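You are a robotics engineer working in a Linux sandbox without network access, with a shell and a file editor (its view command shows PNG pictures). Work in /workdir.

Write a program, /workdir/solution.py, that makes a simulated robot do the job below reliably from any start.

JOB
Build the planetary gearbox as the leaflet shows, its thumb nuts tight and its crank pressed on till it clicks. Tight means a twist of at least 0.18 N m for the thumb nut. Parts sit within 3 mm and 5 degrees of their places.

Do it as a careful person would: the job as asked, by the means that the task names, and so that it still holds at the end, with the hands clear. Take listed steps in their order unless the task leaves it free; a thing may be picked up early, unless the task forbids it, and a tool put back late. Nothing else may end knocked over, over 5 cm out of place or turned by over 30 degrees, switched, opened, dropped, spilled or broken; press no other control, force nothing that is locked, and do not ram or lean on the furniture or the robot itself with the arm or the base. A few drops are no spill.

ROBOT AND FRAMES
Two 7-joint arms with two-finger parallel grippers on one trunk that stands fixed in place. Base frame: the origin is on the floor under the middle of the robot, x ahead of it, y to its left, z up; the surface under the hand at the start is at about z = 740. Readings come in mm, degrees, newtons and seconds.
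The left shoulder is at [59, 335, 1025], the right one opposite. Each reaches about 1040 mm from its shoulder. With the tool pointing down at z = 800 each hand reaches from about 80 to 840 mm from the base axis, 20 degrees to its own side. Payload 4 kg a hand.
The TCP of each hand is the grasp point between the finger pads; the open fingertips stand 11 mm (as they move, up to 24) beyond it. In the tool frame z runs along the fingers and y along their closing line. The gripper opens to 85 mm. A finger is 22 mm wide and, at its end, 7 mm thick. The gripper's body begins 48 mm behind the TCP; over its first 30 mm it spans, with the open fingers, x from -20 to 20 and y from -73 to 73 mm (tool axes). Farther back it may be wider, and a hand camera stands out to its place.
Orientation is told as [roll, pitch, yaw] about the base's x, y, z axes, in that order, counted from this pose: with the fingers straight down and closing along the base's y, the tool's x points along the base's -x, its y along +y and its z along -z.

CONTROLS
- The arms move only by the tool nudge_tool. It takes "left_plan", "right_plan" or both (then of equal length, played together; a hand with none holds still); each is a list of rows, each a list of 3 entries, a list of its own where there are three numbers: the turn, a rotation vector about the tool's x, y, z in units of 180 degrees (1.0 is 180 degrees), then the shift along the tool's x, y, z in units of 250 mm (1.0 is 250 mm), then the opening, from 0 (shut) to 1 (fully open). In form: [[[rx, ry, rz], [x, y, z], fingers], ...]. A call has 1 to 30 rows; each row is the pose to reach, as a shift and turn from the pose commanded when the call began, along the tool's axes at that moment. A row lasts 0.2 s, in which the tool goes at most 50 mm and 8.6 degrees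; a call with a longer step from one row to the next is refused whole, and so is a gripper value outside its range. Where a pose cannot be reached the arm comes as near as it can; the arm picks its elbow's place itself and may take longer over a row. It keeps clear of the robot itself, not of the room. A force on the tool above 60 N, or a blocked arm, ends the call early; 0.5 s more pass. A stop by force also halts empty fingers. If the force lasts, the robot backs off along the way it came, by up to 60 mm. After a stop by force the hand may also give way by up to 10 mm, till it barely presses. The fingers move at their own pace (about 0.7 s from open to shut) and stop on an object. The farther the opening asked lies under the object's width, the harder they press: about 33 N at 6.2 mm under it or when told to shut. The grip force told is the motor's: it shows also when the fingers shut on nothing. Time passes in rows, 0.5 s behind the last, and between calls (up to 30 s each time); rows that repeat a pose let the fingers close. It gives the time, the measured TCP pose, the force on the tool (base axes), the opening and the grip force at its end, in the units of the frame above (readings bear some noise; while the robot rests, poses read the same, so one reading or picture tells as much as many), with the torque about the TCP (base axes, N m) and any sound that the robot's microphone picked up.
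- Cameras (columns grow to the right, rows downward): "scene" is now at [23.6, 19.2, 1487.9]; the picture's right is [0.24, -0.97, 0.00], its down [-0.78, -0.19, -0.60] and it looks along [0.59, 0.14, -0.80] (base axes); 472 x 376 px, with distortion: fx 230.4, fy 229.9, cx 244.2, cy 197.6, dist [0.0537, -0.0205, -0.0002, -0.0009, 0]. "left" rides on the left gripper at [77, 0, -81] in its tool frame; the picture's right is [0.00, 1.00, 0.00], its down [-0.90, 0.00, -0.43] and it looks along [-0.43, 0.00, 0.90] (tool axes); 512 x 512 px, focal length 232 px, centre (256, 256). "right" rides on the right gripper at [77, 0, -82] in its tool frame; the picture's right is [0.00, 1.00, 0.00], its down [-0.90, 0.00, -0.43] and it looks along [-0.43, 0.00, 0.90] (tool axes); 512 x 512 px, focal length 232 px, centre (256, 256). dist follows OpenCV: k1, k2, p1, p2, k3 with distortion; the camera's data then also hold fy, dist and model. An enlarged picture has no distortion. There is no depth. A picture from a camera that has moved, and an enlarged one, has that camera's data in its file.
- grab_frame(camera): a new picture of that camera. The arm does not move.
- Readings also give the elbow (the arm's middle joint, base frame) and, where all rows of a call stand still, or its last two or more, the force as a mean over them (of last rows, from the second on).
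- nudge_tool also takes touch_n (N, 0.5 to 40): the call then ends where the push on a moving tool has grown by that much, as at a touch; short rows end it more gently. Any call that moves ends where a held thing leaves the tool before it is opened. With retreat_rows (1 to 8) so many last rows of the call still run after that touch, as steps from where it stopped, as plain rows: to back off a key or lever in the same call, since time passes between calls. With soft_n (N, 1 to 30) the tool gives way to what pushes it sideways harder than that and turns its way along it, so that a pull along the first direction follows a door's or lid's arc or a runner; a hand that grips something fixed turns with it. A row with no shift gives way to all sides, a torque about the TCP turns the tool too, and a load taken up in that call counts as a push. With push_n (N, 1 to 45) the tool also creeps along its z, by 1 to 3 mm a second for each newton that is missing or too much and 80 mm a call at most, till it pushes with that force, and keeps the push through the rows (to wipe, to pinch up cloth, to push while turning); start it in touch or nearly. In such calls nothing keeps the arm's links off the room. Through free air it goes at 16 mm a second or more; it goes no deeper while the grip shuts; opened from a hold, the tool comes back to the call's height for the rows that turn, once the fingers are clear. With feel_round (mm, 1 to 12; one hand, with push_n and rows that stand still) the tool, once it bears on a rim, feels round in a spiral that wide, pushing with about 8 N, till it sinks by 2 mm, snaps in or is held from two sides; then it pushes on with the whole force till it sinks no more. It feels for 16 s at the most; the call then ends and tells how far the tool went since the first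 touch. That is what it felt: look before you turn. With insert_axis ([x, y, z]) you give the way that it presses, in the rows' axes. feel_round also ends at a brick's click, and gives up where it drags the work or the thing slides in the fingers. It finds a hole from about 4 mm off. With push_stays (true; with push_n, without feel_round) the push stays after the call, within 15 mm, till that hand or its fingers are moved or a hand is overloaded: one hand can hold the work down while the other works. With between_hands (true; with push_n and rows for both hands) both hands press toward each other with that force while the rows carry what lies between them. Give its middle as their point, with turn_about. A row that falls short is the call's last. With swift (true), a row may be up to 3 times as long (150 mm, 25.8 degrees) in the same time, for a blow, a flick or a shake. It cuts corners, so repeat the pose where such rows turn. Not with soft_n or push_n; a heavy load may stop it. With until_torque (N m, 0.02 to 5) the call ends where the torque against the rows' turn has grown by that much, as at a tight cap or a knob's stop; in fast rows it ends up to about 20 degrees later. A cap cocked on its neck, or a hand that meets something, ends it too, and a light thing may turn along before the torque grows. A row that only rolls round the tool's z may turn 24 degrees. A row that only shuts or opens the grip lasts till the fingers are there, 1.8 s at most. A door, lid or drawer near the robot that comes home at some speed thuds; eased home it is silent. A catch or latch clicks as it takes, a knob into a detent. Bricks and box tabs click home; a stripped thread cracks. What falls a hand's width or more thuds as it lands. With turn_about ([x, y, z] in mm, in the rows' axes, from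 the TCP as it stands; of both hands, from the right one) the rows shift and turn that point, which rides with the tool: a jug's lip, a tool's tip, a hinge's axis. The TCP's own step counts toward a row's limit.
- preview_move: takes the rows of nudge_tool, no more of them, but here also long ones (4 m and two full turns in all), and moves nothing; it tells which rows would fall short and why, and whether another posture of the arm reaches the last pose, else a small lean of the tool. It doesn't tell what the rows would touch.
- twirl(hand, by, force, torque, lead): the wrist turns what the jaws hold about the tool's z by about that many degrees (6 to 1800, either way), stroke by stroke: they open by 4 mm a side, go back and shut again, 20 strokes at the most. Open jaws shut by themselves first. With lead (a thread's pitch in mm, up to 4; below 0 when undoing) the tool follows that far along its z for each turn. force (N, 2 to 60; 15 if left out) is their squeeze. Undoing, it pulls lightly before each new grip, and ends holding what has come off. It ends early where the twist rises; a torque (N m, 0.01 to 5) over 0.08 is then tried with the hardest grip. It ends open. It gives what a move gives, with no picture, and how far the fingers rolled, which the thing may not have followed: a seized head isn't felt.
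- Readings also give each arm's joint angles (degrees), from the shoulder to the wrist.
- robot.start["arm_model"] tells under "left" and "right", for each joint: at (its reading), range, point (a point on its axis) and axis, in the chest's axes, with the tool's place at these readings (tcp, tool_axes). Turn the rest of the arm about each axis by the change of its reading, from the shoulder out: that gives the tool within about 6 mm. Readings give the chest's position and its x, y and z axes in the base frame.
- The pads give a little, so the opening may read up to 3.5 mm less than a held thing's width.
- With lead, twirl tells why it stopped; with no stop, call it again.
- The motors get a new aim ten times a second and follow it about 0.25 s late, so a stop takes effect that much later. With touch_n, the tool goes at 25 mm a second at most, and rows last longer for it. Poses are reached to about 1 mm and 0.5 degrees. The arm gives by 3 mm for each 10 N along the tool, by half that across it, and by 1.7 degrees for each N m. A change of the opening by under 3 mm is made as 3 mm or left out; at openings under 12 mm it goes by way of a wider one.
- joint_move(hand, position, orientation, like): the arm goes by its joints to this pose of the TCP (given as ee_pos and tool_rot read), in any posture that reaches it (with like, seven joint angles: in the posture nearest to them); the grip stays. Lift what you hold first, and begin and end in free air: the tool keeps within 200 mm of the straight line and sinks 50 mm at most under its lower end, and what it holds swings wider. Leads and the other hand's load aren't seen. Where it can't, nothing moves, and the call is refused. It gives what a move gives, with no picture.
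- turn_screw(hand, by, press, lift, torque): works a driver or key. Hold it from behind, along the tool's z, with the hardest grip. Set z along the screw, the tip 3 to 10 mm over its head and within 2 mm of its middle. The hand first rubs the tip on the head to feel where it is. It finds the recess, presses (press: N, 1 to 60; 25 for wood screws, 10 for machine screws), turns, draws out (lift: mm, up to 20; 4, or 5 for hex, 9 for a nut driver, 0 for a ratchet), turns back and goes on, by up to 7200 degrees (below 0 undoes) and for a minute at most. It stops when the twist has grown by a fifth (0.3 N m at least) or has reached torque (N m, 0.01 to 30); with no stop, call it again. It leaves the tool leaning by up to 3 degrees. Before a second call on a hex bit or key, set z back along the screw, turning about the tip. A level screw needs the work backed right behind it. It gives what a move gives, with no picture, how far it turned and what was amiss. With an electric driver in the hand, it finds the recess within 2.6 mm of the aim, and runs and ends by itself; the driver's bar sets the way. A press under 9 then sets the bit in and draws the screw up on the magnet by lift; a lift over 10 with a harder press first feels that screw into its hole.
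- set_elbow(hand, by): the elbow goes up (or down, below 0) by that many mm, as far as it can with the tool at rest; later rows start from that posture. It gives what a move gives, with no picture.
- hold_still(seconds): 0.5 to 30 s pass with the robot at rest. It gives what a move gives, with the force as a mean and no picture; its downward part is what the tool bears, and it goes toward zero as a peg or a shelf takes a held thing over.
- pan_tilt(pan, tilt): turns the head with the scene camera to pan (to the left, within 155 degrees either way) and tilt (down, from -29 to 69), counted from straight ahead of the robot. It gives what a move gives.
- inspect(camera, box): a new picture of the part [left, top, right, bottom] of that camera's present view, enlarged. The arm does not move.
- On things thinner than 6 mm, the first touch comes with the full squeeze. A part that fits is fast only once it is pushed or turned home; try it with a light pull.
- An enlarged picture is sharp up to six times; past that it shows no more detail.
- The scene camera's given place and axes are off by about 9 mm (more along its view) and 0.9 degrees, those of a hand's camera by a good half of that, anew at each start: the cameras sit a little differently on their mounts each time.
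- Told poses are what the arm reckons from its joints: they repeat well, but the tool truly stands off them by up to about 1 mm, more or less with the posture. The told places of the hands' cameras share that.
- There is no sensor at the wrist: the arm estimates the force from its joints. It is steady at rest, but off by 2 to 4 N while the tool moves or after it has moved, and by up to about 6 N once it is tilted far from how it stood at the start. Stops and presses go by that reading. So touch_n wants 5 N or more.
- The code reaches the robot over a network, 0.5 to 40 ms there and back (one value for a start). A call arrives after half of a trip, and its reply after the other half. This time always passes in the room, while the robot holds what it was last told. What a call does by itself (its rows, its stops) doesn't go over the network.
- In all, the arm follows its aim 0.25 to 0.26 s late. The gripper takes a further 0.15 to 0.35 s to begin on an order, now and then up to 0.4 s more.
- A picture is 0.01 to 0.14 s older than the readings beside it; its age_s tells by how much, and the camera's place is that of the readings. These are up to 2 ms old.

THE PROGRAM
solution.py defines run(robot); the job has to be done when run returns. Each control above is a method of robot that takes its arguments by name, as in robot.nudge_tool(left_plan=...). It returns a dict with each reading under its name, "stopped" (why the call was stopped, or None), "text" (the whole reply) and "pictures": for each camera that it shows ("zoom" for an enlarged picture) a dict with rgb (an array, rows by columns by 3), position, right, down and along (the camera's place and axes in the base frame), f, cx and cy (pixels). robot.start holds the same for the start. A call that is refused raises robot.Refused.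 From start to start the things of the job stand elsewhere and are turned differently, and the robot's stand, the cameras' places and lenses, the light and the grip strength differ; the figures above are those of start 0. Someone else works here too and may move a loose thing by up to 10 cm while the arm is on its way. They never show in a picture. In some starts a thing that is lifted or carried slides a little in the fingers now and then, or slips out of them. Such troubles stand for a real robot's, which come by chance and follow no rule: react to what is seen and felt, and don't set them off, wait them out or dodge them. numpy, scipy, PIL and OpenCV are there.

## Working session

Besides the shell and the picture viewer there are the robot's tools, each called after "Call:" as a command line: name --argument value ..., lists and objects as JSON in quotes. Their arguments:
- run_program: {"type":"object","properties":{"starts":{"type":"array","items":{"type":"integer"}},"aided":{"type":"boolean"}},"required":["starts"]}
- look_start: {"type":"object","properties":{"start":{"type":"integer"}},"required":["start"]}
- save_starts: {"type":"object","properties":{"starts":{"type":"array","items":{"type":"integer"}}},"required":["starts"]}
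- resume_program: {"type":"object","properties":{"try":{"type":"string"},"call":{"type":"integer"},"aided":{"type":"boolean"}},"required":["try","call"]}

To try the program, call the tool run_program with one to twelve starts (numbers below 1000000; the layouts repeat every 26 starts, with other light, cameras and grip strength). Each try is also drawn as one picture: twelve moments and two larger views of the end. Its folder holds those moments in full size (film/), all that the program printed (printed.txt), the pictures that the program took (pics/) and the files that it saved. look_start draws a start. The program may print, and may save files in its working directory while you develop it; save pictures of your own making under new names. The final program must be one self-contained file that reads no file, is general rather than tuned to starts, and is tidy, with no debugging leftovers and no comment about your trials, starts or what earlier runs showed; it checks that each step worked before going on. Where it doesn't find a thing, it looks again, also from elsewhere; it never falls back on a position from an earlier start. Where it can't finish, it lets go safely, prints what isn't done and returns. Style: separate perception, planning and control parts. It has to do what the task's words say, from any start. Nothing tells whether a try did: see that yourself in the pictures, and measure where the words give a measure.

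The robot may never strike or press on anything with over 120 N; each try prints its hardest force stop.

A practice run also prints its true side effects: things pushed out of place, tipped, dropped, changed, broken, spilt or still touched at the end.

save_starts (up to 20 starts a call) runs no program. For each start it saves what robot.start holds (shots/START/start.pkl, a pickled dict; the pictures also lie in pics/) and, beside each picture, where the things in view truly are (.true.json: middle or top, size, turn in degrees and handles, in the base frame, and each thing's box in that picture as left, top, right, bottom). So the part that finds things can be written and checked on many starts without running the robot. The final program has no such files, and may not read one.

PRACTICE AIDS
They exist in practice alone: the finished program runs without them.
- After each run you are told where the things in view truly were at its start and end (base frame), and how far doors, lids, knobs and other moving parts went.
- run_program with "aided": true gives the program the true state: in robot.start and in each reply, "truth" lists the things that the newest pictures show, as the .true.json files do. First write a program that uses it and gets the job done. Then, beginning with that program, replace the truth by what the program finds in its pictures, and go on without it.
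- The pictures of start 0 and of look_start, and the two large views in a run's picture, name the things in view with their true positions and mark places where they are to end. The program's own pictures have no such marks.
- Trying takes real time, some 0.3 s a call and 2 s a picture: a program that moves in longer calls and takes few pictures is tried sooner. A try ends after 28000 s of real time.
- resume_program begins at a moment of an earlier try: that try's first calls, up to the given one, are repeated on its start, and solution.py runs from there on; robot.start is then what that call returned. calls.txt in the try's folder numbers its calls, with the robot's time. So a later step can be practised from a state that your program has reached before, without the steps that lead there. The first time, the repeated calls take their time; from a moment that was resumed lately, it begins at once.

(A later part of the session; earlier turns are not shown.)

```bash
cd /workdir && cat src/d_fit.py src/e_spot.py
```

```text
# ======================================================================================
# Perception: pictures, and fitting a shape's edges to them
# ======================================================================================

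class Picture:
    """A hand camera's picture, with the pose and the opening that the hand had."""

    def __init__(self, data, arm, tool, opening):
        self.rgb = np.ascontiguousarray(data["rgb"])
        self.f, self.centre = data["f"], np.array([data["cx"], data["cy"]]) - 0.5
        self.arm, self.tool, self.opening = arm, tool, opening
        self.size = np.array(self.rgb.shape[1::-1])
        self._smooth = {}

    @property
    def camera(self):
        return self.tool @ self.arm.mount

    def project(self, points):
        local = self.camera.local(points)
        return self.centre + self.f * local[..., :2] / np.maximum(local[..., 2:], 1e-3)

    def on_level(self, pixels, z):
        """Where the rays through these pixels meet the height z."""
        flat = (np.asarray(pixels, float) - self.centre) / self.f
        rays = np.concatenate([flat, np.ones_like(flat[..., :1])], axis=-1) @ self.camera.R.T
        return self.camera.p + rays * (z - self.camera.p[2]) / np.minimum(rays[..., 2:], -1e-3)

    def shows(self, pixels, border=0):
        return ((pixels >= border) & (pixels <= self.size - 1 - border)).all(-1)

    def pixel_size(self, point):
        return float(self.camera.local(point)[2]) / self.f

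    def colours(self, pixels, blur=1.0):
        """Colours at an array of pixels of two axes."""
        if blur not in self._smooth:
            self._smooth[blur] = cv2.GaussianBlur(self.rgb.astype(np.float32), (0, 0), blur)
        pixels = pixels.astype(np.float32)
        return cv2.remap(self._smooth[blur], pixels[..., 0], pixels[..., 1], cv2.INTER_LINEAR,
                         borderMode=cv2.BORDER_REPLICATE)

    def contrast(self, pixels, normals, blur):
        """How strongly the colour changes across the given lines, from 0 to 1."""
        ahead = self.colours(pixels + normals * blur, blur)
        behind = self.colours(pixels - normals * blur, blur)
        step = np.linalg.norm(ahead - behind, axis=-1) / np.sqrt((ahead + behind).mean(-1) + 40)
        return step ** 2 / (step ** 2 + 0.8 ** 2)


class Trace:
    """The edges of a shape that one picture should show, and the edges found near them."""

    def __init__(self, shape, pose, picture, others=()):
        self.picture = picture
        eye = picture.camera.p
        points, directions = shape.edges_seen_from(pose.local(eye))
        keep = picture.shows(picture.project(pose.apply(points)), 3)
        rays = points - pose.local(eye)
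        keep &= np.abs((rays * directions).sum(1)) < 0.97 * np.linalg.norm(rays, axis=1)
        for other, at in (*others, *finger_solids(picture.tool, picture.opening)):
            keep[keep] = ~other.hides(at.local(pose.apply(points[keep])), at.local(eye),
                                      0.6 if other is FINGER else -0.09)
        self.points, self.directions = points[keep], directions[keep]
        self.aim(pose)

    def aim(self, pose):
        world = pose.apply(self.points)
        self.pixels = self.picture.project(world)
        along = self.picture.project(world + 0.05 * self.directions @ pose.R.T) - self.pixels
        self.normals = along[:, ::-1] * [1, -1] / np.linalg.norm(along, axis=1, keepdims=True)

    def scan(self, pose, reach):
        """Finds the edges within reach (mm) across each sample."""
        self.aim(pose)
        self.pixel = self.picture.pixel_size(pose.apply(self.points.mean(0)))
        count = int(reach / self.pixel) + 3
        offsets = np.arange(-count, count + 1.0)
        colours = self.picture.colours(self.pixels[:, None] + self.normals[:, None] * offsets[:, None])
        step = np.linalg.norm(colours[:, 2:] - colours[:, :-2], axis=2) / np.sqrt(2 * colours[:, 1:-1].mean(2) + 40)
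        before, here, after = step[:, :-2], step[:, 1:-1], step[:, 2:]
        peak = (here > before) & (here >= after)
        self.offsets = offsets[2:-2] + np.where(peak, 0.5 * (before - after) / np.minimum(before - 2 * here + after, -1e-6), 0)
        self.strengths = peak * here ** 3 / (here ** 3 + 0.6 ** 3)

    def residuals(self, pose, width):
        """For each sample: the way (mm) to its edge, the edge's weight, and the direction that closes the way."""
        camera = self.picture.camera
        world = pose.apply(self.points)
        moved = ((self.picture.project(world) - self.pixels) * self.normals).sum(1)
        gaps = self.offsets - moved[:, None]
        weights = self.strengths * np.exp(-0.5 * (gaps / max(width / self.pixel, 0.7)) ** 2)
        total = weights.sum(1)
        local = camera.local(world)
        pull = np.c_[self.normals, -(self.normals * local[:, :2]).sum(1) / local[:, 2]] @ camera.R.T
        gap = (weights * gaps).sum(1) / np.maximum(total, 1e-9) * local[:, 2] / self.picture.f
        return gap, total / (total + 0.2), pull

    def support(self, pose):
        """The share of the samples that lie on an edge."""
        return float(np.mean(self.residuals(pose, 0.1)[1])) / 0.83 if len(self.points) else 0.0

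    @staticmethod
    def rate(shape, pose, picture, others=()):
        trace = Trace(shape, pose, picture, others)
        if len(trace.points) <= 10:
            return 0.0
        trace.scan(pose, 0.6)
        return trace.support(pose)


def narrowing(reach):
    """Matching widths (mm) from coarse to fine."""
    return np.geomspace(reach / 2, 0.08, 22)


def fit_pose(shape, pose, pictures, spread, reach=1.0, others=(), about=None):
    """Refines a pose from the edges in the pictures; returns it with the share of edges found.

    spread tells how far it may be off along x, y, z (mm) and about them (degrees); 0 holds it.
    """
    spread = np.r_[spread[:3], np.radians(spread[3:])]
    free = spread > 0
    pivot = shape.middle if about is None else about
    total = np.zeros(6)
    for search in (reach, min(reach, 0.4)):
        traces = [trace for trace in (Trace(shape, pose, p, others) for p in pictures) if len(trace.points) > 10]
        if not traces:
            return pose, 0.0
        for trace in traces:
            trace.scan(pose, search * 1.5)
        for width in narrowing(search):
            centre = pose.apply(pivot)
            normal, right = np.diag(spread[free] ** -2), -total[free] / spread[free] ** 2
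            for trace in traces:
                gap, weight, pull = trace.residuals(pose, width)
                rows = np.c_[pull, np.cross(pose.apply(trace.points) - centre, pull)][:, free]
                weight = weight / 0.4 ** 2
                normal += rows.T @ (rows * weight[:, None])
                right += rows.T @ (gap * weight)
            step = np.zeros(6)
            step[free] = np.linalg.solve(normal, right)
            total += step
            pose = pose.turned(Rotation.from_rotvec(step[3:]).as_matrix(), centre).shifted(step[:3])
    return pose, float(np.mean([trace.support(pose) for trace in traces]))


def search_pose(shape, pose, picture, shifts, turns=(0.0,), others=(), axis=UP, about=None):
    """The best of a grid of poses: each of the shifts with each of the turns about the axis."""
    shifts = np.asarray(shifts, float)
    pixel = picture.pixel_size(pose.apply(shape.middle))
    steps = np.linalg.norm(shifts[1:] - shifts[0], axis=1)
    blur = max(1.0, round(0.4 * steps.min() / pixel)) if len(steps) else 1.5
    best = (-1.0, pose)
    for angle in turns:
        turned = pose.turned(turn(axis, angle), about)
        trace = Trace(shape, turned, picture, others)
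        if len(trace.points) < 10:
            continue
        some = slice(None, None, max(1, len(trace.points) // 350))
        pixels = picture.project(turned.apply(trace.points[some])[None] + shifts[:, None])
        scores = picture.contrast(pixels, trace.normals[some], blur).mean(1)
        if scores.max() > best[0]:
            best = (float(scores.max()), turned.shifted(shifts[scores.argmax()]))
    return best[1], best[0]


def shift_grid(reach, step, first=(1, 0, 0), second=(0, 1, 0)):
    line = np.arange(-round(reach / step), round(reach / step) + 1) * step
    return np.array([a * np.asarray(first) + b * np.asarray(second) for a in line for b in line])



# ======================================================================================
# Perception: the table, the parts that lie on it, and what else stands there
# ======================================================================================

class Thing:
    """A part as it was last seen. Its rating tells how well it was seen."""

    def __init__(self, kind, pose, rating=1.0):
        self.kind, self.pose, self.rating = kind, pose, rating

    @property
    def solid(self):
        return self.kind.shape, self.pose

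    @property
    def middle(self):
        return self.pose.apply(self.kind.shape.middle)

    @property
    def points(self):
        return self.pose.apply(self.kind.shape.points)


def disc(radius):
    return cv2.getStructuringElement(cv2.MORPH_ELLIPSE, (2 * radius + 1, 2 * radius + 1))


def grown(mask, radius):
    return cv2.dilate(mask.astype(np.uint8), disc(radius)) > 0


def opened(mask, radius):
    return cv2.morphologyEx(mask.astype(np.uint8), cv2.MORPH_OPEN, disc(radius)) > 0


def closed(mask, radius):
    return ~opened(~mask, radius)


def outline_of(picture, shape, pose):
    """The convex outline that a shape has in a picture."""
    return cv2.convexHull(np.clip(picture.project(pose.apply(shape.points)), -2000, 2000).astype(np.float32))


def silhouette(picture, shape, pose):
    corners = np.rint(outline_of(picture, shape, pose)).astype(np.int32)
    return cv2.fillConvexPoly(np.zeros(picture.size[::-1], np.uint8), corners, 1) > 0


def centroid(outline):
    moments = cv2.moments(outline)
    return np.array([moments["m10"], moments["m01"]]) / max(moments["m00"], 1e-6)


def overlap(first, second):
    """The area that two convex outlines share, as a part of the area that they cover."""
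    shared = cv2.intersectConvexConvex(first, second)[0]
    return max(shared, 0.0) / (cv2.contourArea(first) + cv2.contourArea(second) - shared)


def touching(mask, seeds):
    """The connected pieces of a mask that hold one of the seeds."""
    labels = cv2.connectedComponents(mask.astype(np.uint8))[1]
    return mask & np.isin(labels, labels[mask & seeds])


class Overview:
    """A picture from high above, split into the bare table and patches of the kit's colours."""

    HUES = {"red": (-25, 14), "orange": (14, 36), "yellow": (36, 75), "teal": (140, 195), "blue": (195, 260)}

    def __init__(self, picture):
        self.picture = picture
        logs = cv2.GaussianBlur(np.log(picture.rgb + np.float32(10)), (0, 0), 1.4)
        slope = np.sqrt((cv2.Sobel(logs, -1, 1, 0) ** 2 + cv2.Sobel(logs, -1, 0, 1) ** 2).mean(2)) / 8
        flat = ~grown(slope > max(0.014, 3.2 * np.percentile(slope, 35)), 1)
        _, labels, stats, _ = cv2.connectedComponentsWithStats(flat.astype(np.uint8), connectivity=4)
        table = labels == 1 + stats[1:, cv2.CC_STAT_AREA].argmax()
        red, green, blue = np.moveaxis(logs - self.spread_out(logs, table), 2, 0)
        light = (red + green + blue) / 3
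        across, up = red - (green + blue) / 2, (green - blue) * math.sqrt(0.75)
        self.tint, hue = np.hypot(across, up), np.degrees(np.arctan2(up, across))
        shade = (slope < 0.05) & (self.tint < 0.15) & (light < 0.06) & (light > -0.55)
        for _ in range(8):
            table |= grown(table, 1) & shade
        self.bare = closed(table, 2)
        coloured = ~self.bare & (self.tint > 0.33)
        self.masks = {name: coloured & ((hue - low) % 360 < high - low) for name, (low, high) in self.HUES.items()}
        plain = ~self.bare & ~grown(opened(coloured, 1), 3)
        self.masks["white"] = opened(plain & (light > 0.13), 1)
        black = opened(closed(plain & (light < -0.42), 2), 3)
        handle = touching(black, grown(opened(self.masks["red"], 2), 7))
        self.masks["red"] = closed(self.masks["red"] | handle, 4)
        self.masks["black"] = black & ~handle
        islands = opened(~self.bare, 4)
        self.masks["steel"] = ~grown(~islands | touching(islands, opened(coloured, 1) | opened(black, 8)), 2)
        self.masks["grey"] = opened(~self.bare, 22)

    @staticmethod
    def spread_out(values, known):
        """A smooth field through the values that are known."""
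        known = known.astype(np.float32)
        small = [cv2.resize(a, None, fx=1 / 8, fy=1 / 8, interpolation=cv2.INTER_AREA) for a in (values * known[..., None], known)]
        total, weight = [cv2.GaussianBlur(a, (0, 0), 3) + 0.01 * cv2.GaussianBlur(a, (0, 0), 15) for a in small]
        return cv2.resize(total / (weight[..., None] + 1e-9), known.shape[::-1])

    def patches(self, colour):
        """Hulls of the patches of a colour that lie whole in the picture, with table round them."""
        mask = closed(self.masks[colour], 2) if colour in self.HUES else self.masks[colour]
        for outline in cv2.findContours(mask.astype(np.uint8), cv2.RETR_EXTERNAL, cv2.CHAIN_APPROX_NONE)[0]:
            if cv2.contourArea(outline) > 50 and self.picture.shows(outline, 2).all():
                hull = cv2.convexHull(outline.astype(np.float32))
                rim, along = sample_polygon(hull[:, 0], 3)
                columns, rows = np.clip(rim + 11 * along[:, ::-1] * [1, -1], 0, self.picture.size - 1).astype(int).T
                if self.bare[rows, columns].mean() > 0.45:
                    yield hull

    def rules_out(self, thing):
        """Whether the picture shows bare table where a thing should be."""
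        pixels = self.picture.project(thing.points)
        columns, rows = np.rint(np.clip(pixels, 0, self.picture.size - 1)).astype(int).T
        return (self.picture.shows(pixels) & self.bare[rows, columns]).mean() > 0.85

    def parts(self, kinds):
        found = []
        for colour in self.masks:
            for patch in self.patches(colour):
                guesses = [self.explain(patch, kind) for kind in kinds if colour in kind.colours]
                found += sorted(filter(None, guesses), key=lambda thing: -thing.rating)[:1]
        return found

    def likely_poses(self, patch, kind, tumble):
        """The few poses, in one way of lying, whose outlines are most like the patch."""
        picture, ranked = self.picture, []
        middle = picture.on_level(centroid(patch), TABLE_Z + kind.shape.middle[2])
        for yaw in np.arange(0, 360 if tumble % 180 else kind.period if kind.outline_turns else 1, 7.5):
            pose = kind.resting(kind.tumbled(tumble, yaw), middle)
            pose = pose.shifted(middle - picture.on_level(centroid(outline_of(picture, kind.shape, pose)), middle[2]))
            ranked.append((overlap(patch, outline_of(picture, kind.shape, pose)), yaw, pose))
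        chosen = []
        for share, yaw, pose in sorted(ranked, key=lambda entry: -entry[0]):
            if share > 0.45 and all(abs(wrap(yaw - other, 360 if tumble else kind.period or 360)) > 70 for other, _ in chosen):
                chosen.append((yaw, pose))
        return [pose for _, pose in chosen[:4]]

    def explain(self, patch, kind):
        """The part of this kind that accounts for the patch, if there is one."""
        best = Thing(kind, None, 0.3)
        for tumble in (0, *kind.tumbles):
            for pose in self.likely_poses(patch, kind, tumble):
                pose, support = settle(kind, pose, self.picture, reach=4 + kind.radius / 12, turns=8 if kind.outline_turns else 30)
                rating = support * math.sqrt(overlap(patch, outline_of(self.picture, kind.shape, pose)))
                if rating > best.rating + (0.05 if tumble else 0):
                    best = Thing(kind, pose, rating)
            if best.rating > 0.5 and kind is not CRANK:
                break
        return best if best.pose else None


def steps_within(span, step):
    return np.linspace(-span, span, 2 * math.ceil(span / step) + 1)


def settle(kind, pose, picture, reach, turns=0.0, others=()):
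    """Finds a part that rests within reach (mm) and within so many degrees of a pose; also gives the share of edges found."""
    level = abs(pose.R[2, 2]) > 0.94
    period = (kind.period or 0) if level else 360
    step = max(reach / 5, 0.5)
    turn_step = np.clip(math.degrees(1.5 * step / kind.shape.radius), 2, 10)
    pose, _ = search_pose(kind.shape, pose, picture, shift_grid(reach, step), steps_within(min(turns, period / 2), turn_step),
                          others, about=pose.apply(kind.shape.middle))
    if not level and kind.period and not kind.outline_turns:
        pose, _ = search_pose(kind.shape, pose, picture, shift_grid(step, step / 2), steps_within(kind.period / 2, 4),
                              others, axis=pose.R[:, 2])
    return fit_pose(kind.shape, pose, [picture], (3, 3, 0, 0, 0, 5 if period else 0), max(1.5 * step, 1), others)


def with_hexagon_right(pose, picture, others=()):
    """The sun's pose, turned on by a tooth where its hexagon says so."""
    return max((pose, pose @ Pose.upright((0, 0, 0), 30)), key=lambda turned: Trace.rate(SUN_HEXAGON, turned, picture, others))


def fit_held(kind, pose, picture, others=()):
    """Finds a part in the fingers, where it may have slid or swung between the pads; also gives the share of edges found."""
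    tool, spin = picture.tool, 3 if kind.period else 0
    kept = fit_pose(kind.shape, pose, [picture], (0.5, 0.5, 0.1, 0.2, 0.2, spin), 1.2, others)
    pinch = tool.apply([0, 0, fingertip(picture.opening) - 4])
    slid = pose
    for reach, step, swing, swing_step in ((9, 1.0, 24, 4), (1.5, 0.3, 3, 1)):
        shifts = shift_grid(reach, step, tool.R[:, 0], tool.R[:, 2])
        slid, _ = search_pose(kind.shape, slid, picture, shifts, steps_within(swing, swing_step), others, tool.R[:, 1], pinch)
    slid = fit_pose(kind.shape, slid, [picture], (1, 1, 1, 1.5, 1.5, spin), 1.0, others)
    return slid if slid[1] > kept[1] + 0.07 else kept


def fit_on_pin(kind, seat, travel, picture, others):
    """Finds a part on the pin through its seat, at any height up to the pin's tip; also gives the share of edges found."""
    turns = steps_within(min(kind.period or 0, 30) / 2, 2)
    heights = np.arange(-1.2, travel + 2, 0.3)[:, None] * UP
    anywhere, _ = search_pose(kind.shape, seat, picture, heights, turns, others)
    seated, _ = search_pose(kind.shape, seat, picture, heights[:9], turns, others)
    spread = (0.1, 0.1, 0.3, 0.5, 0.5, 3 if kind.period else 0)
    anywhere, seated = (fit_pose(kind.shape, pose, [picture], spread, 0.8, others) for pose in (anywhere, seated))
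    return anywhere if anywhere[1] > seated[1] + 0.05 else seated


class ObstacleMap:
    """How high things that are not of the kit may stand over each cell of the table.

    Whatever lies on the way from a camera to a bit of bare table is free. The only tall things
    are leaflets on stands, whose fronts lean away from the robot.
    """

    CELL, CEILING, UNSEEN = 5.0, 350.0, 70.0
    FRONT_STEP, FRONT_SLOPE = 45.0, 2.2
    TABLE_EDGE = 300.0
    LOW, HIGH = np.array([150.0, -650.0]), np.array([1150.0, 800.0])

    def __init__(self):
        xs, ys = (np.arange(low, high + 1, self.CELL) for low, high in zip(self.LOW, self.HIGH))
        self.cells = np.stack(np.meshgrid(xs, ys, indexing="ij"), -1)
        self.free_from = np.full(self.cells.shape[:2], self.CEILING)
        self.seen = np.zeros(self.cells.shape[:2], bool)
        self._room = None

    def carve(self, overview, solids):
        """Takes in a picture; the given solids are accounted for elsewhere, and count as table."""
        picture, bare = overview.picture, overview.bare.copy()
        for shape, pose in solids:
            bare |= grown(silhouette(picture, shape, pose), 7)
        taken = opened(~bare, 3)
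        fingers = np.any([silhouette(picture, *finger) for finger in finger_solids(picture.tool, picture.opening)], axis=0)
        fingers = grown(fingers, 12)
        for height in np.arange(0, self.CEILING - 40, 10):
            pixels = picture.project(np.dstack([self.cells, np.full(self.cells.shape[:2], TABLE_Z + height)]))
            columns, rows = np.moveaxis(np.rint(np.clip(pixels, 0, picture.size - 1)).astype(int), 2, 0)
            shown = picture.shows(pixels) & ~fingers[rows, columns]
            self.free_from = np.where(shown & ~taken[rows, columns], np.minimum(self.free_from, height), self.free_from)
            self.seen |= shown
        self._room = None

    def block(self, points):
        """Notes that something unknown was felt under these points."""
        self.free_from[tuple(self.index(points)[:2])] = self.FRONT_STEP
        self._room = None

    @property
    def heights(self):
        heights = np.where(self.seen, self.free_from, self.UNSEEN) * (self.cells[..., 0] > self.TABLE_EDGE)
        rows = np.arange(len(heights))[:, None]
        behind_front = rows - np.maximum.accumulate(np.where((heights == 0) | ~self.seen, rows, 0), axis=0)
        return np.minimum(heights, np.maximum(self.FRONT_STEP + self.FRONT_SLOPE * self.CELL * behind_front, ~self.seen * self.UNSEEN))

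    def index(self, points):
        index = np.rint((points - np.r_[self.LOW, TABLE_Z]) / self.CELL).astype(int)
        return np.clip(index, 0, np.r_[self.cells.shape[:2], self.CEILING / self.CELL].astype(int) - 1).T

    def room(self, points):
        """The distance from the nearest of the points to an obstacle."""
        if self._room is None:
            filled = np.arange(0, self.CEILING, self.CELL) < self.heights[..., None]
            self._room = (ndimage.distance_transform_edt(~filled).astype(np.float32) - 0.5) * self.CELL
        return float(self._room[tuple(self.index(points))].min())

    def is_bare(self, points):
        """Whether the table was seen bare under all of the points."""
        return not self.free_from[tuple(self.index(points)[:2])].any()


def calibrate_mount(arm, sightings, height):
    """Where the camera truly sits on the hand, and the largest miss (mm) that this leaves.

    sightings pairs tool poses with where the camera saw one fixed point, which is at the given height.
    """
    told = arm.mount

    def mount_for(x):
        return told @ Pose(x[:3], Rotation.from_rotvec(x[3:6], degrees=True).as_matrix())

    def misses(x):
        for tool, seen in sightings:
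            miss = (tool @ mount_for(x)).local([x[6], x[7], height]) - seen
            ray = seen / np.linalg.norm(seen)
            yield miss - 0.93 * ray * (miss @ ray)

    start = np.r_[np.zeros(6), np.mean([(tool @ told).apply(seen) for tool, seen in sightings], axis=0)[:2]]
    best = optimize.least_squares(lambda x: np.r_[np.ravel(list(misses(x))) / 0.12, x[:3] / 5, x[3:6] / 0.8], start).x
    return mount_for(best), float(np.linalg.norm(list(misses(best)), axis=1).max())
```

```bash
cd /workdir && cat src/f_plan.py src/g_control.py
```

```text
# ======================================================================================
# Planning: what lies where, what an arm can reach, grasps and routes
# ======================================================================================

UPPER_ARM, FOREARM = 420.7, 314.4
CRUISE_Z = TABLE_Z + 86.0
ROOM_NEEDED, ROOM_ENOUGH = 1.2, 7.0
EASY_REACH, LONGEST_PULL = 688.0, 42.0


def wrist_state(shoulder, tool):
    """With the elbow up: the wrist's distance from the shoulder, its bend, and its roll from mid-range."""
    span = tool.apply([0, 0, -WRIST_LENGTH]) - shoulder
    stretch = float(np.linalg.norm(span))
    along = span / stretch
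    upward = UP - along * along[2]
    ahead = (UPPER_ARM ** 2 - FOREARM ** 2 + stretch ** 2) / (2 * stretch)
    elbow = along * ahead + upward / np.linalg.norm(upward) * math.sqrt(max(UPPER_ARM ** 2 - ahead ** 2, 0))
    forearm = (span - elbow) @ tool.R
    return stretch, math.degrees(math.atan2(math.hypot(*forearm[:2]), forearm[2])), bearing_of(forearm)


def reaches(arm, tool):
    stretch, bend, roll = wrist_state(arm.shoulder, tool)
    own_side = tool.apply([0, 0, -WRIST_LENGTH])[1] * np.sign(arm.shoulder[1])
    return 290 <= stretch <= 724 and 15 <= bend <= 110 and abs(roll) <= 152 and own_side > -170


def straight_way(arm, start, goal, step=45.0, turn_step=8.0):
    """Poses on the straight way to a goal, rolling the wrist through the middle of its range."""
    (facing, tilt), (end_facing, end_tilt) = split_attitude(start.R), split_attitude(goal.R)
    swing = wrap(end_facing - facing)
    roll = wrist_state(arm.shoulder, goal)[2] - wrist_state(arm.shoulder, start)[2]
    swing += 360 * round((roll - swing) / 360)
    count = math.ceil(max(np.linalg.norm(goal.p - start.p) / step, math.hypot(swing, *(end_tilt - tilt)) / turn_step, 1))
    return [Pose(start.p + share * (goal.p - start.p), attitude(facing + share * swing, tilt + share * (end_tilt - tilt)))
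            for share in np.arange(1, count + 1) / count]


class Gearbox(Thing):
    """The base with the parts that are on it so far; their poses are in the base's frame."""

    def __init__(self, pose):
        self.fitted = {}
        super().__init__(self.as_kind(), pose)

    def as_kind(self):
        members = [(BASE.shape, Pose())] + [thing.solid for thing in self.fitted.values()]
        return Kind("gearbox", Group(members), "grey", 360, BASE.grips)

    def put(self, step, pose):
        self.fitted[step] = Thing(step.kind, pose)
        self.kind = self.as_kind()

    def take_off(self, step):
        self.fitted.pop(step, None)
        self.kind = self.as_kind()

    def turn_of(self, kind):
        """How far the carrier or the sun stands turned from how the leaflet shows it."""
        return next((wrap(thing.pose.yaw, kind.period) for thing in self.fitted.values() if thing.kind is kind), 0.0)

    def seat_for(self, step):
        """Where a step's part belongs, as the carrier and the gears stand now."""
        seat, carrier = step.seat, self.turn_of(CARRIER)
        if step.kind in (BUSH, PLANET):
            seat = Pose.upright(turn(UP, carrier) @ seat.p, seat.yaw - 2 * carrier)
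        elif step.kind is SUN:
            strays = [wrap(thing.pose.yaw - fitted.seat.yaw + 2 * carrier, PLANET.period)
                      for fitted, thing in self.fitted.items() if thing.kind is PLANET]
            seat = Pose.upright(seat.p, 4 * carrier - np.mean(strays))
        elif step.kind is CRANK:
            seat = Pose.upright(seat.p, self.turn_of(SUN))
        return self.pose @ seat

    def refit(self, picture, others):
        """Sees where the gearbox stands and how its carrier and sun are turned; False if it isn't there."""
        shape = self.kind.shape
        pose, _ = search_pose(shape, self.pose, picture, shift_grid(4, 0.8), (-1.5, 0, 1.5), others)
        pose, support = fit_pose(shape, pose, [picture], (2, 2, 1, 0.15, 0.15, 2), 1.2, others, about=UP * 40)
        if support < 0.55:
            return False
        self.pose = Pose.upright(pose.apply(UP * 40) - UP * 40, pose.yaw)
        for kinds in ((CARRIER, BUSH, PLANET), (SUN,)):
            turning = [thing for thing in self.fitted.values() if thing.kind in kinds]
            if turning:
                still = [(BASE.shape, pose)] + [(thing.kind.shape, pose @ thing.pose) for thing in self.fitted.values() if thing not in turning]
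                group, cover = Group(thing.solid for thing in turning), [*still, *others]
                turned, support = fit_pose(group, pose, [picture], (0, 0, 0, 0, 0, 5), 1.5, cover, about=np.zeros(3))
                if support < 0.5:
                    found, _ = search_pose(group, pose, picture, [np.zeros(3)], steps_within(turning[0].kind.period / 2, 2.5), cover)
                    found, better = fit_pose(group, found, [picture], (0, 0, 0, 0, 0, 5), 1.5, cover, about=np.zeros(3))
                    turned = found if better > support + 0.1 else turned
                for thing in turning:
                    thing.pose = Pose.upright((0, 0, 0), wrap(turned.yaw - pose.yaw)) @ thing.pose
        self.kind = self.as_kind()
        return True


class Bench:
    """All that is known of the table: loose parts, the gearbox and the obstacles."""

    def __init__(self):
        self.things, self.gearbox, self.obstacles = [], None, ObstacleMap()

    @property
    def everything(self):
        return self.things + [self.gearbox] * (self.gearbox is not None)

    def take_in(self, overviews):
        """Adds what the pictures show. Of two sightings of one place, the better one stands."""
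        kinds = [self.gearbox.kind if kind is BASE and self.gearbox else kind for kind in KINDS]
        sightings = sorted((thing for view in overviews for thing in view.parts(kinds)), key=lambda thing: -thing.rating)
        kept = []
        for thing in sightings:
            if not any(self.same_place(thing, other) for other in kept) \
                    and (thing.rating > 0.6 or not any(view.rules_out(thing) for view in overviews)):
                kept.append(thing)
        bases = [thing for thing in kept if thing.kind.colours == BASE.colours and thing.rating > 0.5]
        if bases:
            self.gearbox = self.gearbox or Gearbox(bases[0].pose)
            self.gearbox.pose = bases[0].pose
        loose = [thing for thing in kept if thing.kind.colours != BASE.colours and not self.is_on_base(thing.middle)]
        self.things = loose + [old for old in self.things if not any(self.same_place(old, thing) for thing in loose)
                               and not any(view.rules_out(old) for view in overviews)]
        for view in overviews:
            self.obstacles.carve(view, [thing.solid for thing in self.everything if thing.rating > 0.5])

    @staticmethod
    def same_place(first, second):
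        return level_distance(first.middle, second.middle) < 0.6 * (first.kind.radius + second.kind.radius) \
            if first.kind is second.kind else level_distance(first.middle, second.middle) < 12

    def is_on_base(self, point):
        return self.gearbox is not None and BASE.shape.distance(self.gearbox.pose.local([[*point[:2], TABLE_Z + 5]]))[0] < 0

    def loose(self, kind):
        """The best seen parts of a kind, as many as are still to be fitted."""
        return sorted((thing for thing in self.things if thing.kind is kind), key=lambda thing: -thing.rating)[:self.needed(kind)]

    def needed(self, kind):
        return sum(step.kind is kind and step not in self.gearbox.fitted for step in LEAFLET)

    def lacks(self, kind):
        return sum(thing.rating > 0.45 for thing in self.loose(kind)) < self.needed(kind)

    def room(self, points, without=None):
        """The distance from the points to all but the table top and one thing, up to what is enough."""
        room = min(self.obstacles.room(points) - 2, ROOM_ENOUGH)
        for thing in self.everything:
            shape = thing.kind.shape
            near = points[((points - thing.middle) ** 2).sum(1) < (shape.radius + ROOM_ENOUGH) ** 2]
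            if thing is not without and len(near):
                room = min(room, float(shape.distance(thing.pose.local(near)).min()))
        return room

    def room_for_hand(self, tools, opening, without=None):
        fingers, body = hand_points(round(opening))
        body = np.vstack([tool.apply(body) for tool in tools])
        points = np.vstack([body] + [tool.apply(fingers) for tool in tools])
        return min(self.room(points[points[:, 2] < TABLE_Z + ObstacleMap.CEILING], without), body[:, 2].min() - TABLE_Z - 6)


class Grasp:
    """The tool's pose in a part's frame, and the width between the fingers."""

    def __init__(self, tool, width):
        self.tool, self.width = tool, width
        self.opening, self.release = width + 12, width + 7


def closing_lines(grip, pose):
    """The level lines along which the fingers can close on a grip."""
    axis = pose.R[:, 2]
    if grip.closing is None and abs(axis[2]) > 0.94:
        return [heading(bearing_of(pose.R[:, 0]) + angle) for angle in np.arange(7.5, 360, 15)]
    line = np.cross(axis, UP) if grip.closing is None else pose.R @ grip.closing
    return [heading(bearing_of(line)), -heading(bearing_of(line))] if abs(line[2]) < 0.25 else []


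def fits_round(kind, tool, width, poses):
    """Whether the fingers keep off the rest of a part, and off the table that it lies on in each of the poses."""
    fingers = tool.apply(hand_points(round(width + 2))[0])
    return all(pose.apply(fingers)[:, 2].min() > pose.apply(kind.shape.points)[:, 2].min() + 1.3 for pose in poses) \
        and kind.shape.distance(fingers).min() > 0.3


def grasps_of(thing, grips, tilt=0.0, tumble=0.0):
    """The deepest grasp for each closing line. The hand is tilted about that line, and may then tumble the part about it."""
    to_part = thing.pose.inverse()
    for grip in grips:
        holds = [(depth, offset) for depth in np.linspace(grip.depth, 2.2, 4) for offset in (0, 3.5, -3.5, 7, -7)]
        holds = sorted(holds, key=lambda hold: abs(hold[1]) / 3 - hold[0]) if tilt else holds[::5]
        for line in closing_lines(grip, thing.pose):
            along = turn(line, tilt) @ -UP
            axes = np.array([np.cross(line, along), line, along]).T
            poses = [thing.pose, thing.pose.turned(turn(line, tumble))]
            for depth, offset in holds:
                tool = to_part @ Pose(thing.pose.apply(grip.point) - axes @ [offset, 0, fingertip(grip.width) - depth], axes)
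                if fits_round(thing.kind, tool, grip.width, poses):
                    yield Grasp(tool, grip.width)
                    break


def hover_for(tool, lowest):
    """The pose behind a tool pose, along its fingers, at which a point now at the given height is at cruising height."""
    return tool.shifted(tool.R[:, 2] * max(CRUISE_Z - lowest, 25.0) / tool.R[2, 2])


def room_to_come(bench, arm, grasp, pose, kind, opening, without=None):
    """The room that the hand has on its way to a part in a pose; below zero if it is out of reach."""
    tool = pose @ grasp.tool
    hover = hover_for(tool, pose.apply(kind.shape.points)[:, 2].min())
    if not (reaches(arm, tool) and reaches(arm, hover)):
        return -math.inf
    way = [tool] if tool.R[2, 2] < -0.999 else straight_way(arm, hover, tool, step=20)
    return bench.room_for_hand(way, opening, without)


def comfort(arm, tool):
    """A small penalty for a wrist that is rolled far."""
    return abs(wrist_state(arm.shoulder, tool)[2]) / 200


def like_poses(kind, pose):
    """The poses in which a part looks the same."""
    return [pose @ Pose.upright((0, 0, 0), angle) for angle in np.arange(0, 360, kind.period or 15)]


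def nearest_like(kind, pose, yaw):
    """The pose in which a part looks the same and which is turned most nearly to a yaw."""
    return Pose.upright(pose.p, yaw + (wrap(pose.yaw - yaw, kind.period) if kind.period else 0))


def best_seating(bench, arm, grasp, step, seat):
    """Of the like poses on a seat, the one that leaves the hand most room; and that room."""
    ranked = []
    for pose in like_poses(step.kind, seat):
        tool = pose.raised(step.short) @ grasp.tool
        if reaches(arm, tool) and reaches(arm, hover_for(tool, pose.p[2] + step.short)):
            room = bench.room_for_hand([tool], grasp.release)
            ranked.append((room - comfort(arm, tool), room, pose))
    _, room, pose = max(ranked, key=lambda entry: entry[0], default=(0, -math.inf, seat))
    return pose, room


def plan_direct(bench, arm, thing, step):
    """A grasp from straight above with which a standing part can be taken and seated, or None."""
    if thing.pose.lean > 10:
        return None
    kind, ranked, at_seat = thing.kind, [], {}
    for score, grasp in ranked_grasps(bench, arm, thing, grasps_of(thing, kind.grips)):
        alike = grasp if kind.outline_turns else round(bearing_of(grasp.tool.R[:, 1]) % (kind.period or 15))
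        if alike not in at_seat:
            at_seat[alike] = best_seating(bench, arm, grasp, step, bench.gearbox.seat_for(step))[1]
        if at_seat[alike] > -5:
            ranked.append((score + 2 * at_seat[alike], grasp))
    return max(ranked, key=lambda entry: entry[0])[1] if ranked else None


def free_poses(bench, thing, axes_list, near):
    """Poses with the given axes on bare table with room round them, beginning near a point."""
    spots = [(x, y) for x in range(330, 660, 40) for y in range(-240, 560, 40)]
    reach = thing.kind.shape.radius + 32
    patch = np.c_[np.vstack([circle(r, count=24) for r in np.linspace(4, reach, 6)]), np.full(144, TABLE_Z + 5)]
    for spot in sorted(spots, key=lambda spot: level_distance(spot, near)):
        points = patch + [*spot, 0]
        if bench.obstacles.is_bare(points) and bench.room(points, without=thing) > 5:
            yield [thing.kind.resting(axes, spot) for axes in axes_list]


def plan_setting_down(bench, arm, thing, grasp, axes_list, near, spots=12):
    """A free pose that the hand can bring a part to, or None."""
    for poses in itertools.islice(free_poses(bench, thing, axes_list, near), spots):
        for pose in sorted(poses, key=lambda pose: comfort(arm, pose @ grasp.tool)):
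            if room_to_come(bench, arm, grasp, pose, thing.kind, grasp.opening, without=thing) > 5:
                return pose
    return None


def all_yaws(axes, yaws=range(0, 360, 30)):
    return [turn(UP, yaw) @ axes for yaw in yaws]


def ranked_grasps(bench, arm, thing, grasps):
    rooms = [(room_to_come(bench, arm, grasp, thing.pose, thing.kind, grasp.opening, without=thing), grasp) for grasp in grasps]
    return sorted(((room - comfort(arm, thing.pose @ grasp.tool), grasp) for room, grasp in rooms if room >= ROOM_NEEDED),
                  key=lambda entry: -entry[0])


def plan_standing_up(bench, arm, thing, near):
    """A grasp and a free pose that turn a part up to stand, or an upturned one onto its side; or None."""
    lean = thing.pose.lean
    turn_by = lean if lean < 150 else 180 - thing.kind.tumbles[0] if thing.kind.tumbles else None
    if turn_by is None:
        return None
    for share in (0.5, 0.42, 0.58):
        for sign in (1, -1):
            grasps = grasps_of(thing, thing.kind.spare_grips + thing.kind.grips, -sign * share * turn_by, sign * turn_by)
            for _, grasp in ranked_grasps(bench, arm, thing, grasps)[:4]:
                axes = turn((thing.pose @ grasp.tool).R[:, 1], sign * turn_by) @ thing.pose.R
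                if abs(Pose(R=axes).lean - (lean - turn_by)) < 12:
                    axes = upright_axes(axes) if lean < 150 else axes
                    pose = plan_setting_down(bench, arm, thing, grasp, all_yaws(axes), near)
                    if pose:
                        return grasp, pose
    return None


def plan_fetching(bench, arms, thing, near):
    """An arm, a grasp and a free pose that bring a part near a point as it lies; or None.

    A lying part ends with its top toward the first arm's shoulder, ready to be stood up.
    """
    if 10 < thing.pose.lean < 150:
        toward = bearing_of(arms[0].shoulder[:2] - near) - bearing_of(thing.pose.R[:, 2])
        axes_list = all_yaws(thing.pose.R, toward + np.array([0, -25, 25, -50, 50]))
    else:
        axes_list = all_yaws(thing.pose.R)
    options = []
    for tilt in (0, 12, 24, 35, 45):
        for arm in arms:
            grasps = [grasp for sign in {tilt, -tilt} for grasp in grasps_of(thing, thing.kind.grips + thing.kind.spare_grips, sign)]
            options += [(room - tilt / 12, arm, grasp) for room, grasp in ranked_grasps(bench, arm, thing, grasps)[:4]]
        if options and max(option[0] for option in options) > ROOM_ENOUGH - 2 - tilt / 12:
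            break
    for _, arm, grasp in sorted(options, key=lambda option: -option[0]):
        pose = plan_setting_down(bench, arm, thing, grasp, axes_list, near)
        if pose:
            return arm, grasp, pose
    return None


def plan_pull(bench, arm):
    """A short slide of the base that brings its posts into easy reach, and the parts in its way; or None if they are."""
    base = bench.gearbox.pose
    excess = max(level_distance(base.apply([*at, 0]), arm.shoulder) for at in around(POST_CIRCLE, POST_ANGLES)) - EASY_REACH
    if excess < 12:
        return None
    options = []
    for swing in (0, -15, 15, -30, 30):
        shift = heading(bearing_of(arm.shoulder - base.p) + swing) * min(excess / math.cos(math.radians(swing)), LONGEST_PULL)
        in_way = [thing for thing in bench.things
                  if min(BASE.shape.distance(base.shifted(shift * share).local(thing.points)).min() for share in (0.5, 1)) < 8]
        options.append((shift, in_way))
    return min(options, key=lambda option: len(option[1]))


def plan_route(bench, arm, goal, load_points):
    """Poses that lead to a goal over or round all that is known; load_points are in the tool's frame."""
    def drawn_in(pose, back, rise):
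        inward = (arm.shoulder - pose.p) * [1, 1, 0]
        return pose.shifted(inward / np.linalg.norm(inward) * min(back, max(np.linalg.norm(inward) - 380, 0)) + UP * rise)

    best = None
    for back, rise in ((0, 0), (30, 45), (120, 45), (220, 90)):
        stops = [arm.pose, goal] if not rise else [arm.pose, drawn_in(arm.pose, back, rise), drawn_in(goal, back, rise), goal]
        way = [pose for start, end in zip(stops, stops[1:]) for pose in straight_way(arm, start, end)]
        room = bench.room_for_hand(way, arm.opening)
        if len(load_points):
            room = min(room, bench.room(np.vstack([pose.apply(load_points) for pose in way])))
        if room > 4:
            return way
        if best is None or room > best[0] + 0.5:
            best = room, way
    return best[1]


def camera_over(arm, point, axes, height, offset=(0.0, 0.0)):
    """The tool pose that holds the camera at a height over a point, offset along the tool's x and y."""
    return Pose(np.asarray(point, float) + UP * height + axes[:, :2] @ offset * [1, 1, 0] - axes @ arm.mount.p, axes)


def plan_view(bench, arm, point, height):
    """A pose from which the camera sees a point from above, or None."""
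    outward = bearing_of(point - arm.shoulder)
    for tilt, back in ((15, 0), (5, 0), (25, 0), (25, 70), (40, 40), (40, 130), (45, 220)):
        for facing in (0.0, outward):
            tool = camera_over(arm, point, attitude(facing, tilt_toward(facing, tilt)), height, (-back, 0))
            if reaches(arm, tool) and bench.room_for_hand([tool], arm.FULL_OPENING) > 5:
                return tool
    return None


def plan_calibration(bench, arm):
    """Standing parts, each with poses from which to see it from many sides; round parts come first."""
    views = ((0, 200, 0, 0), (0, 190, 130, 0), (0, 320, 10, 110), (-115, 200, 20, -70), (-115, 190, 120, 0),
             (115, 200, 20, 70), (115, 190, 120, 0))
    order = (BEARING, PLANET, BUSH, SPACER, NUT, SUN, CARRIER, BRIDGE, RING)
    standing = [thing for thing in bench.things if thing.kind in order and thing.pose.lean < 5 and thing.rating > 0.45]
    for thing in sorted(standing, key=lambda thing: 60 * order.index(thing.kind) + level_distance(thing.middle, arm.shoulder)):
        outward = bearing_of(thing.middle - arm.shoulder)
        tools = [camera_over(arm, thing.pose.p, attitude(outward + swing), height, offset) for swing, height, *offset in views]
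        if all(reaches(arm, tool) for tool in tools) and bench.room_for_hand(tools, arm.FULL_OPENING) > 5:
            yield thing, tools


# ======================================================================================
# Control: one arm with its gripper and its camera
# ======================================================================================

class Setback(Exception):
    """Something did not go as planned, and can be tried again. The places tell where to look."""

    def __init__(self, message, *places):
        super().__init__(message)
        self.places = places


class Arm:
    FULL_OPENING = 85.0
    ELBOW_UP = [0, 20, 0, 90, 0, 70, 0]

    def __init__(self, robot, side):
        self.robot, self.side = robot, side
        start = robot.start
        mounting, hinge = np.asarray(start["arm_model"][side]["point"])[:2]
        self.shoulder = start["chest position"] + np.r_[mounting[:2], hinge[2]] @ np.asarray(start["chest axes"])
        self.read(start)
        self.opening, self.load, self.held_width = self.width, None, 0.0
        self.lens = start["pictures"][side]
        axes = np.array([self.lens["right"], self.lens["down"], self.lens["along"]], float).T
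        self.mount = self.pose.inverse() @ Pose(self.lens["position"], Rotation.from_matrix(axes).as_matrix())
        aside = 50 * np.sign(self.shoulder[1])
        self.rest = Pose(self.shoulder + 340 * heading(aside), attitude(aside))

    def read(self, reply):
        turned = Rotation.from_euler("xyz", reply[self.side + "_tool_rot"], degrees=True).as_matrix()
        self.pose = Pose(reply[self.side + "_ee_pos"], turned @ TOOL_DOWN)
        self.width = float(reply[self.side + "_width"])
        self.reply = reply
        return reply

    def follow(self, poses, **options):
        """Goes through the poses, one a row; returns why it was stopped, or None."""
        for first in range(0, len(poses), 30):
            here = self.pose.inverse()
            fingers = min(self.opening / self.FULL_OPENING, 1.0)
            rows = [[(rotation_vector(step.R) / 180).tolist(), (step.p / 250).tolist(), fingers]
                    for step in (here @ pose for pose in poses[first:first + 30])]
            if self.read(self.robot.nudge_tool(**{self.side + "_plan": rows}, **options))["stopped"]:
                return self.reply["stopped"]
        return None

    def move(self, *goals, step=45.0, **options):
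        way = [self.pose]
        for goal in goals:
            way += straight_way(self, way[-1], goal, step)
        return self.follow(way[1:], **options)

    def go(self, goal, step=25.0):
        """Moves, and makes up what is left over: after a push, the arm's aim lies beyond where it stands."""
        for _ in range(4):
            if self.is_at(goal, 1.5, 0.8):
                break
            stopped = self.move(goal, step=step)
            if stopped:
                return stopped
        return None

    def feel_toward(self, goal, force=8.0):
        """Moves slowly, and ends at a touch."""
        return self.move(goal, step=2.2, touch_n=force)

    def push(self, force, **options):
        """Pushes along the fingers; returns what was heard."""
        self.follow([self.pose] * 6, push_n=force, **options)
        return str(self.reply.get("heard") or "")

    def twirl(self, angle, torque):
        """Screws the held thing in; returns how far the fingers rolled, and whether the torque was reached."""
        reply = self.read(self.robot.twirl(hand=self.side, by=angle, lead=1.0, torque=torque))
        self.opening = self.width
        return abs(reply.get("fingers rolled", 0.0)), "torque" in (reply["stopped"] or "")

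    @property
    def lowest(self):
        """The height of the lowest point of the fingertips or of the load."""
        tips = self.pose.apply([[side, 0, fingertip(self.width)] for side in (-11, 11)])
        return float(np.vstack([tips, self.pose.apply(self.load.points) if self.load else tips])[:, 2].min())

    def is_at(self, pose, distance=6.0, angle=2.5):
        return np.linalg.norm(self.pose.p - pose.p) < distance and angle_between(self.pose.R, pose.R) < angle

    def set_fingers(self, opening):
        self.opening = opening
        self.follow([self.pose] * 2)

    def unwind(self, pose):
        """Goes by the joints to a pose, in the posture with the elbow up and the wrist in mid-range."""
        angles = Rotation.from_matrix(pose.R @ TOOL_DOWN).as_euler("xyz", degrees=True)
        self.read(self.robot.joint_move(hand=self.side, position=pose.p.tolist(), orientation=angles.tolist(), like=self.ELBOW_UP))

    @property
    def whole_view(self):
        return Picture(self.lens, self, self.pose, self.width)

    def picture(self, centre, side):
        """An enlarged picture of a square of the camera's view."""
        size = self.whole_view.size
        side = round(np.clip(side, size[0] / 6 + 1, size[0]))
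        left, top = np.clip(np.round(centre - side / 2), 0, size - side).astype(int).tolist()
        reply = self.robot.inspect(camera=self.side, box=[left, top, left + side, top + side])
        return Picture(reply["pictures"]["zoom"], self, self.pose, self.width)

    def picture_of(self, points, margin):
        """An enlarged picture that holds the points, with a margin in mm."""
        view = self.whole_view
        pixels = np.clip(view.project(points), 0, view.size)
        low, high = pixels.min(0), pixels.max(0)
        return self.picture((low + high) / 2, (high - low).max() + 2 * margin / view.pixel_size(points.mean(0)))

    def overview(self, point):
        """A wide picture of the table round a point, kept above the fingers as far as may be."""
        return Overview(self.picture(self.whole_view.project(point) - [0, 63], 300))
```

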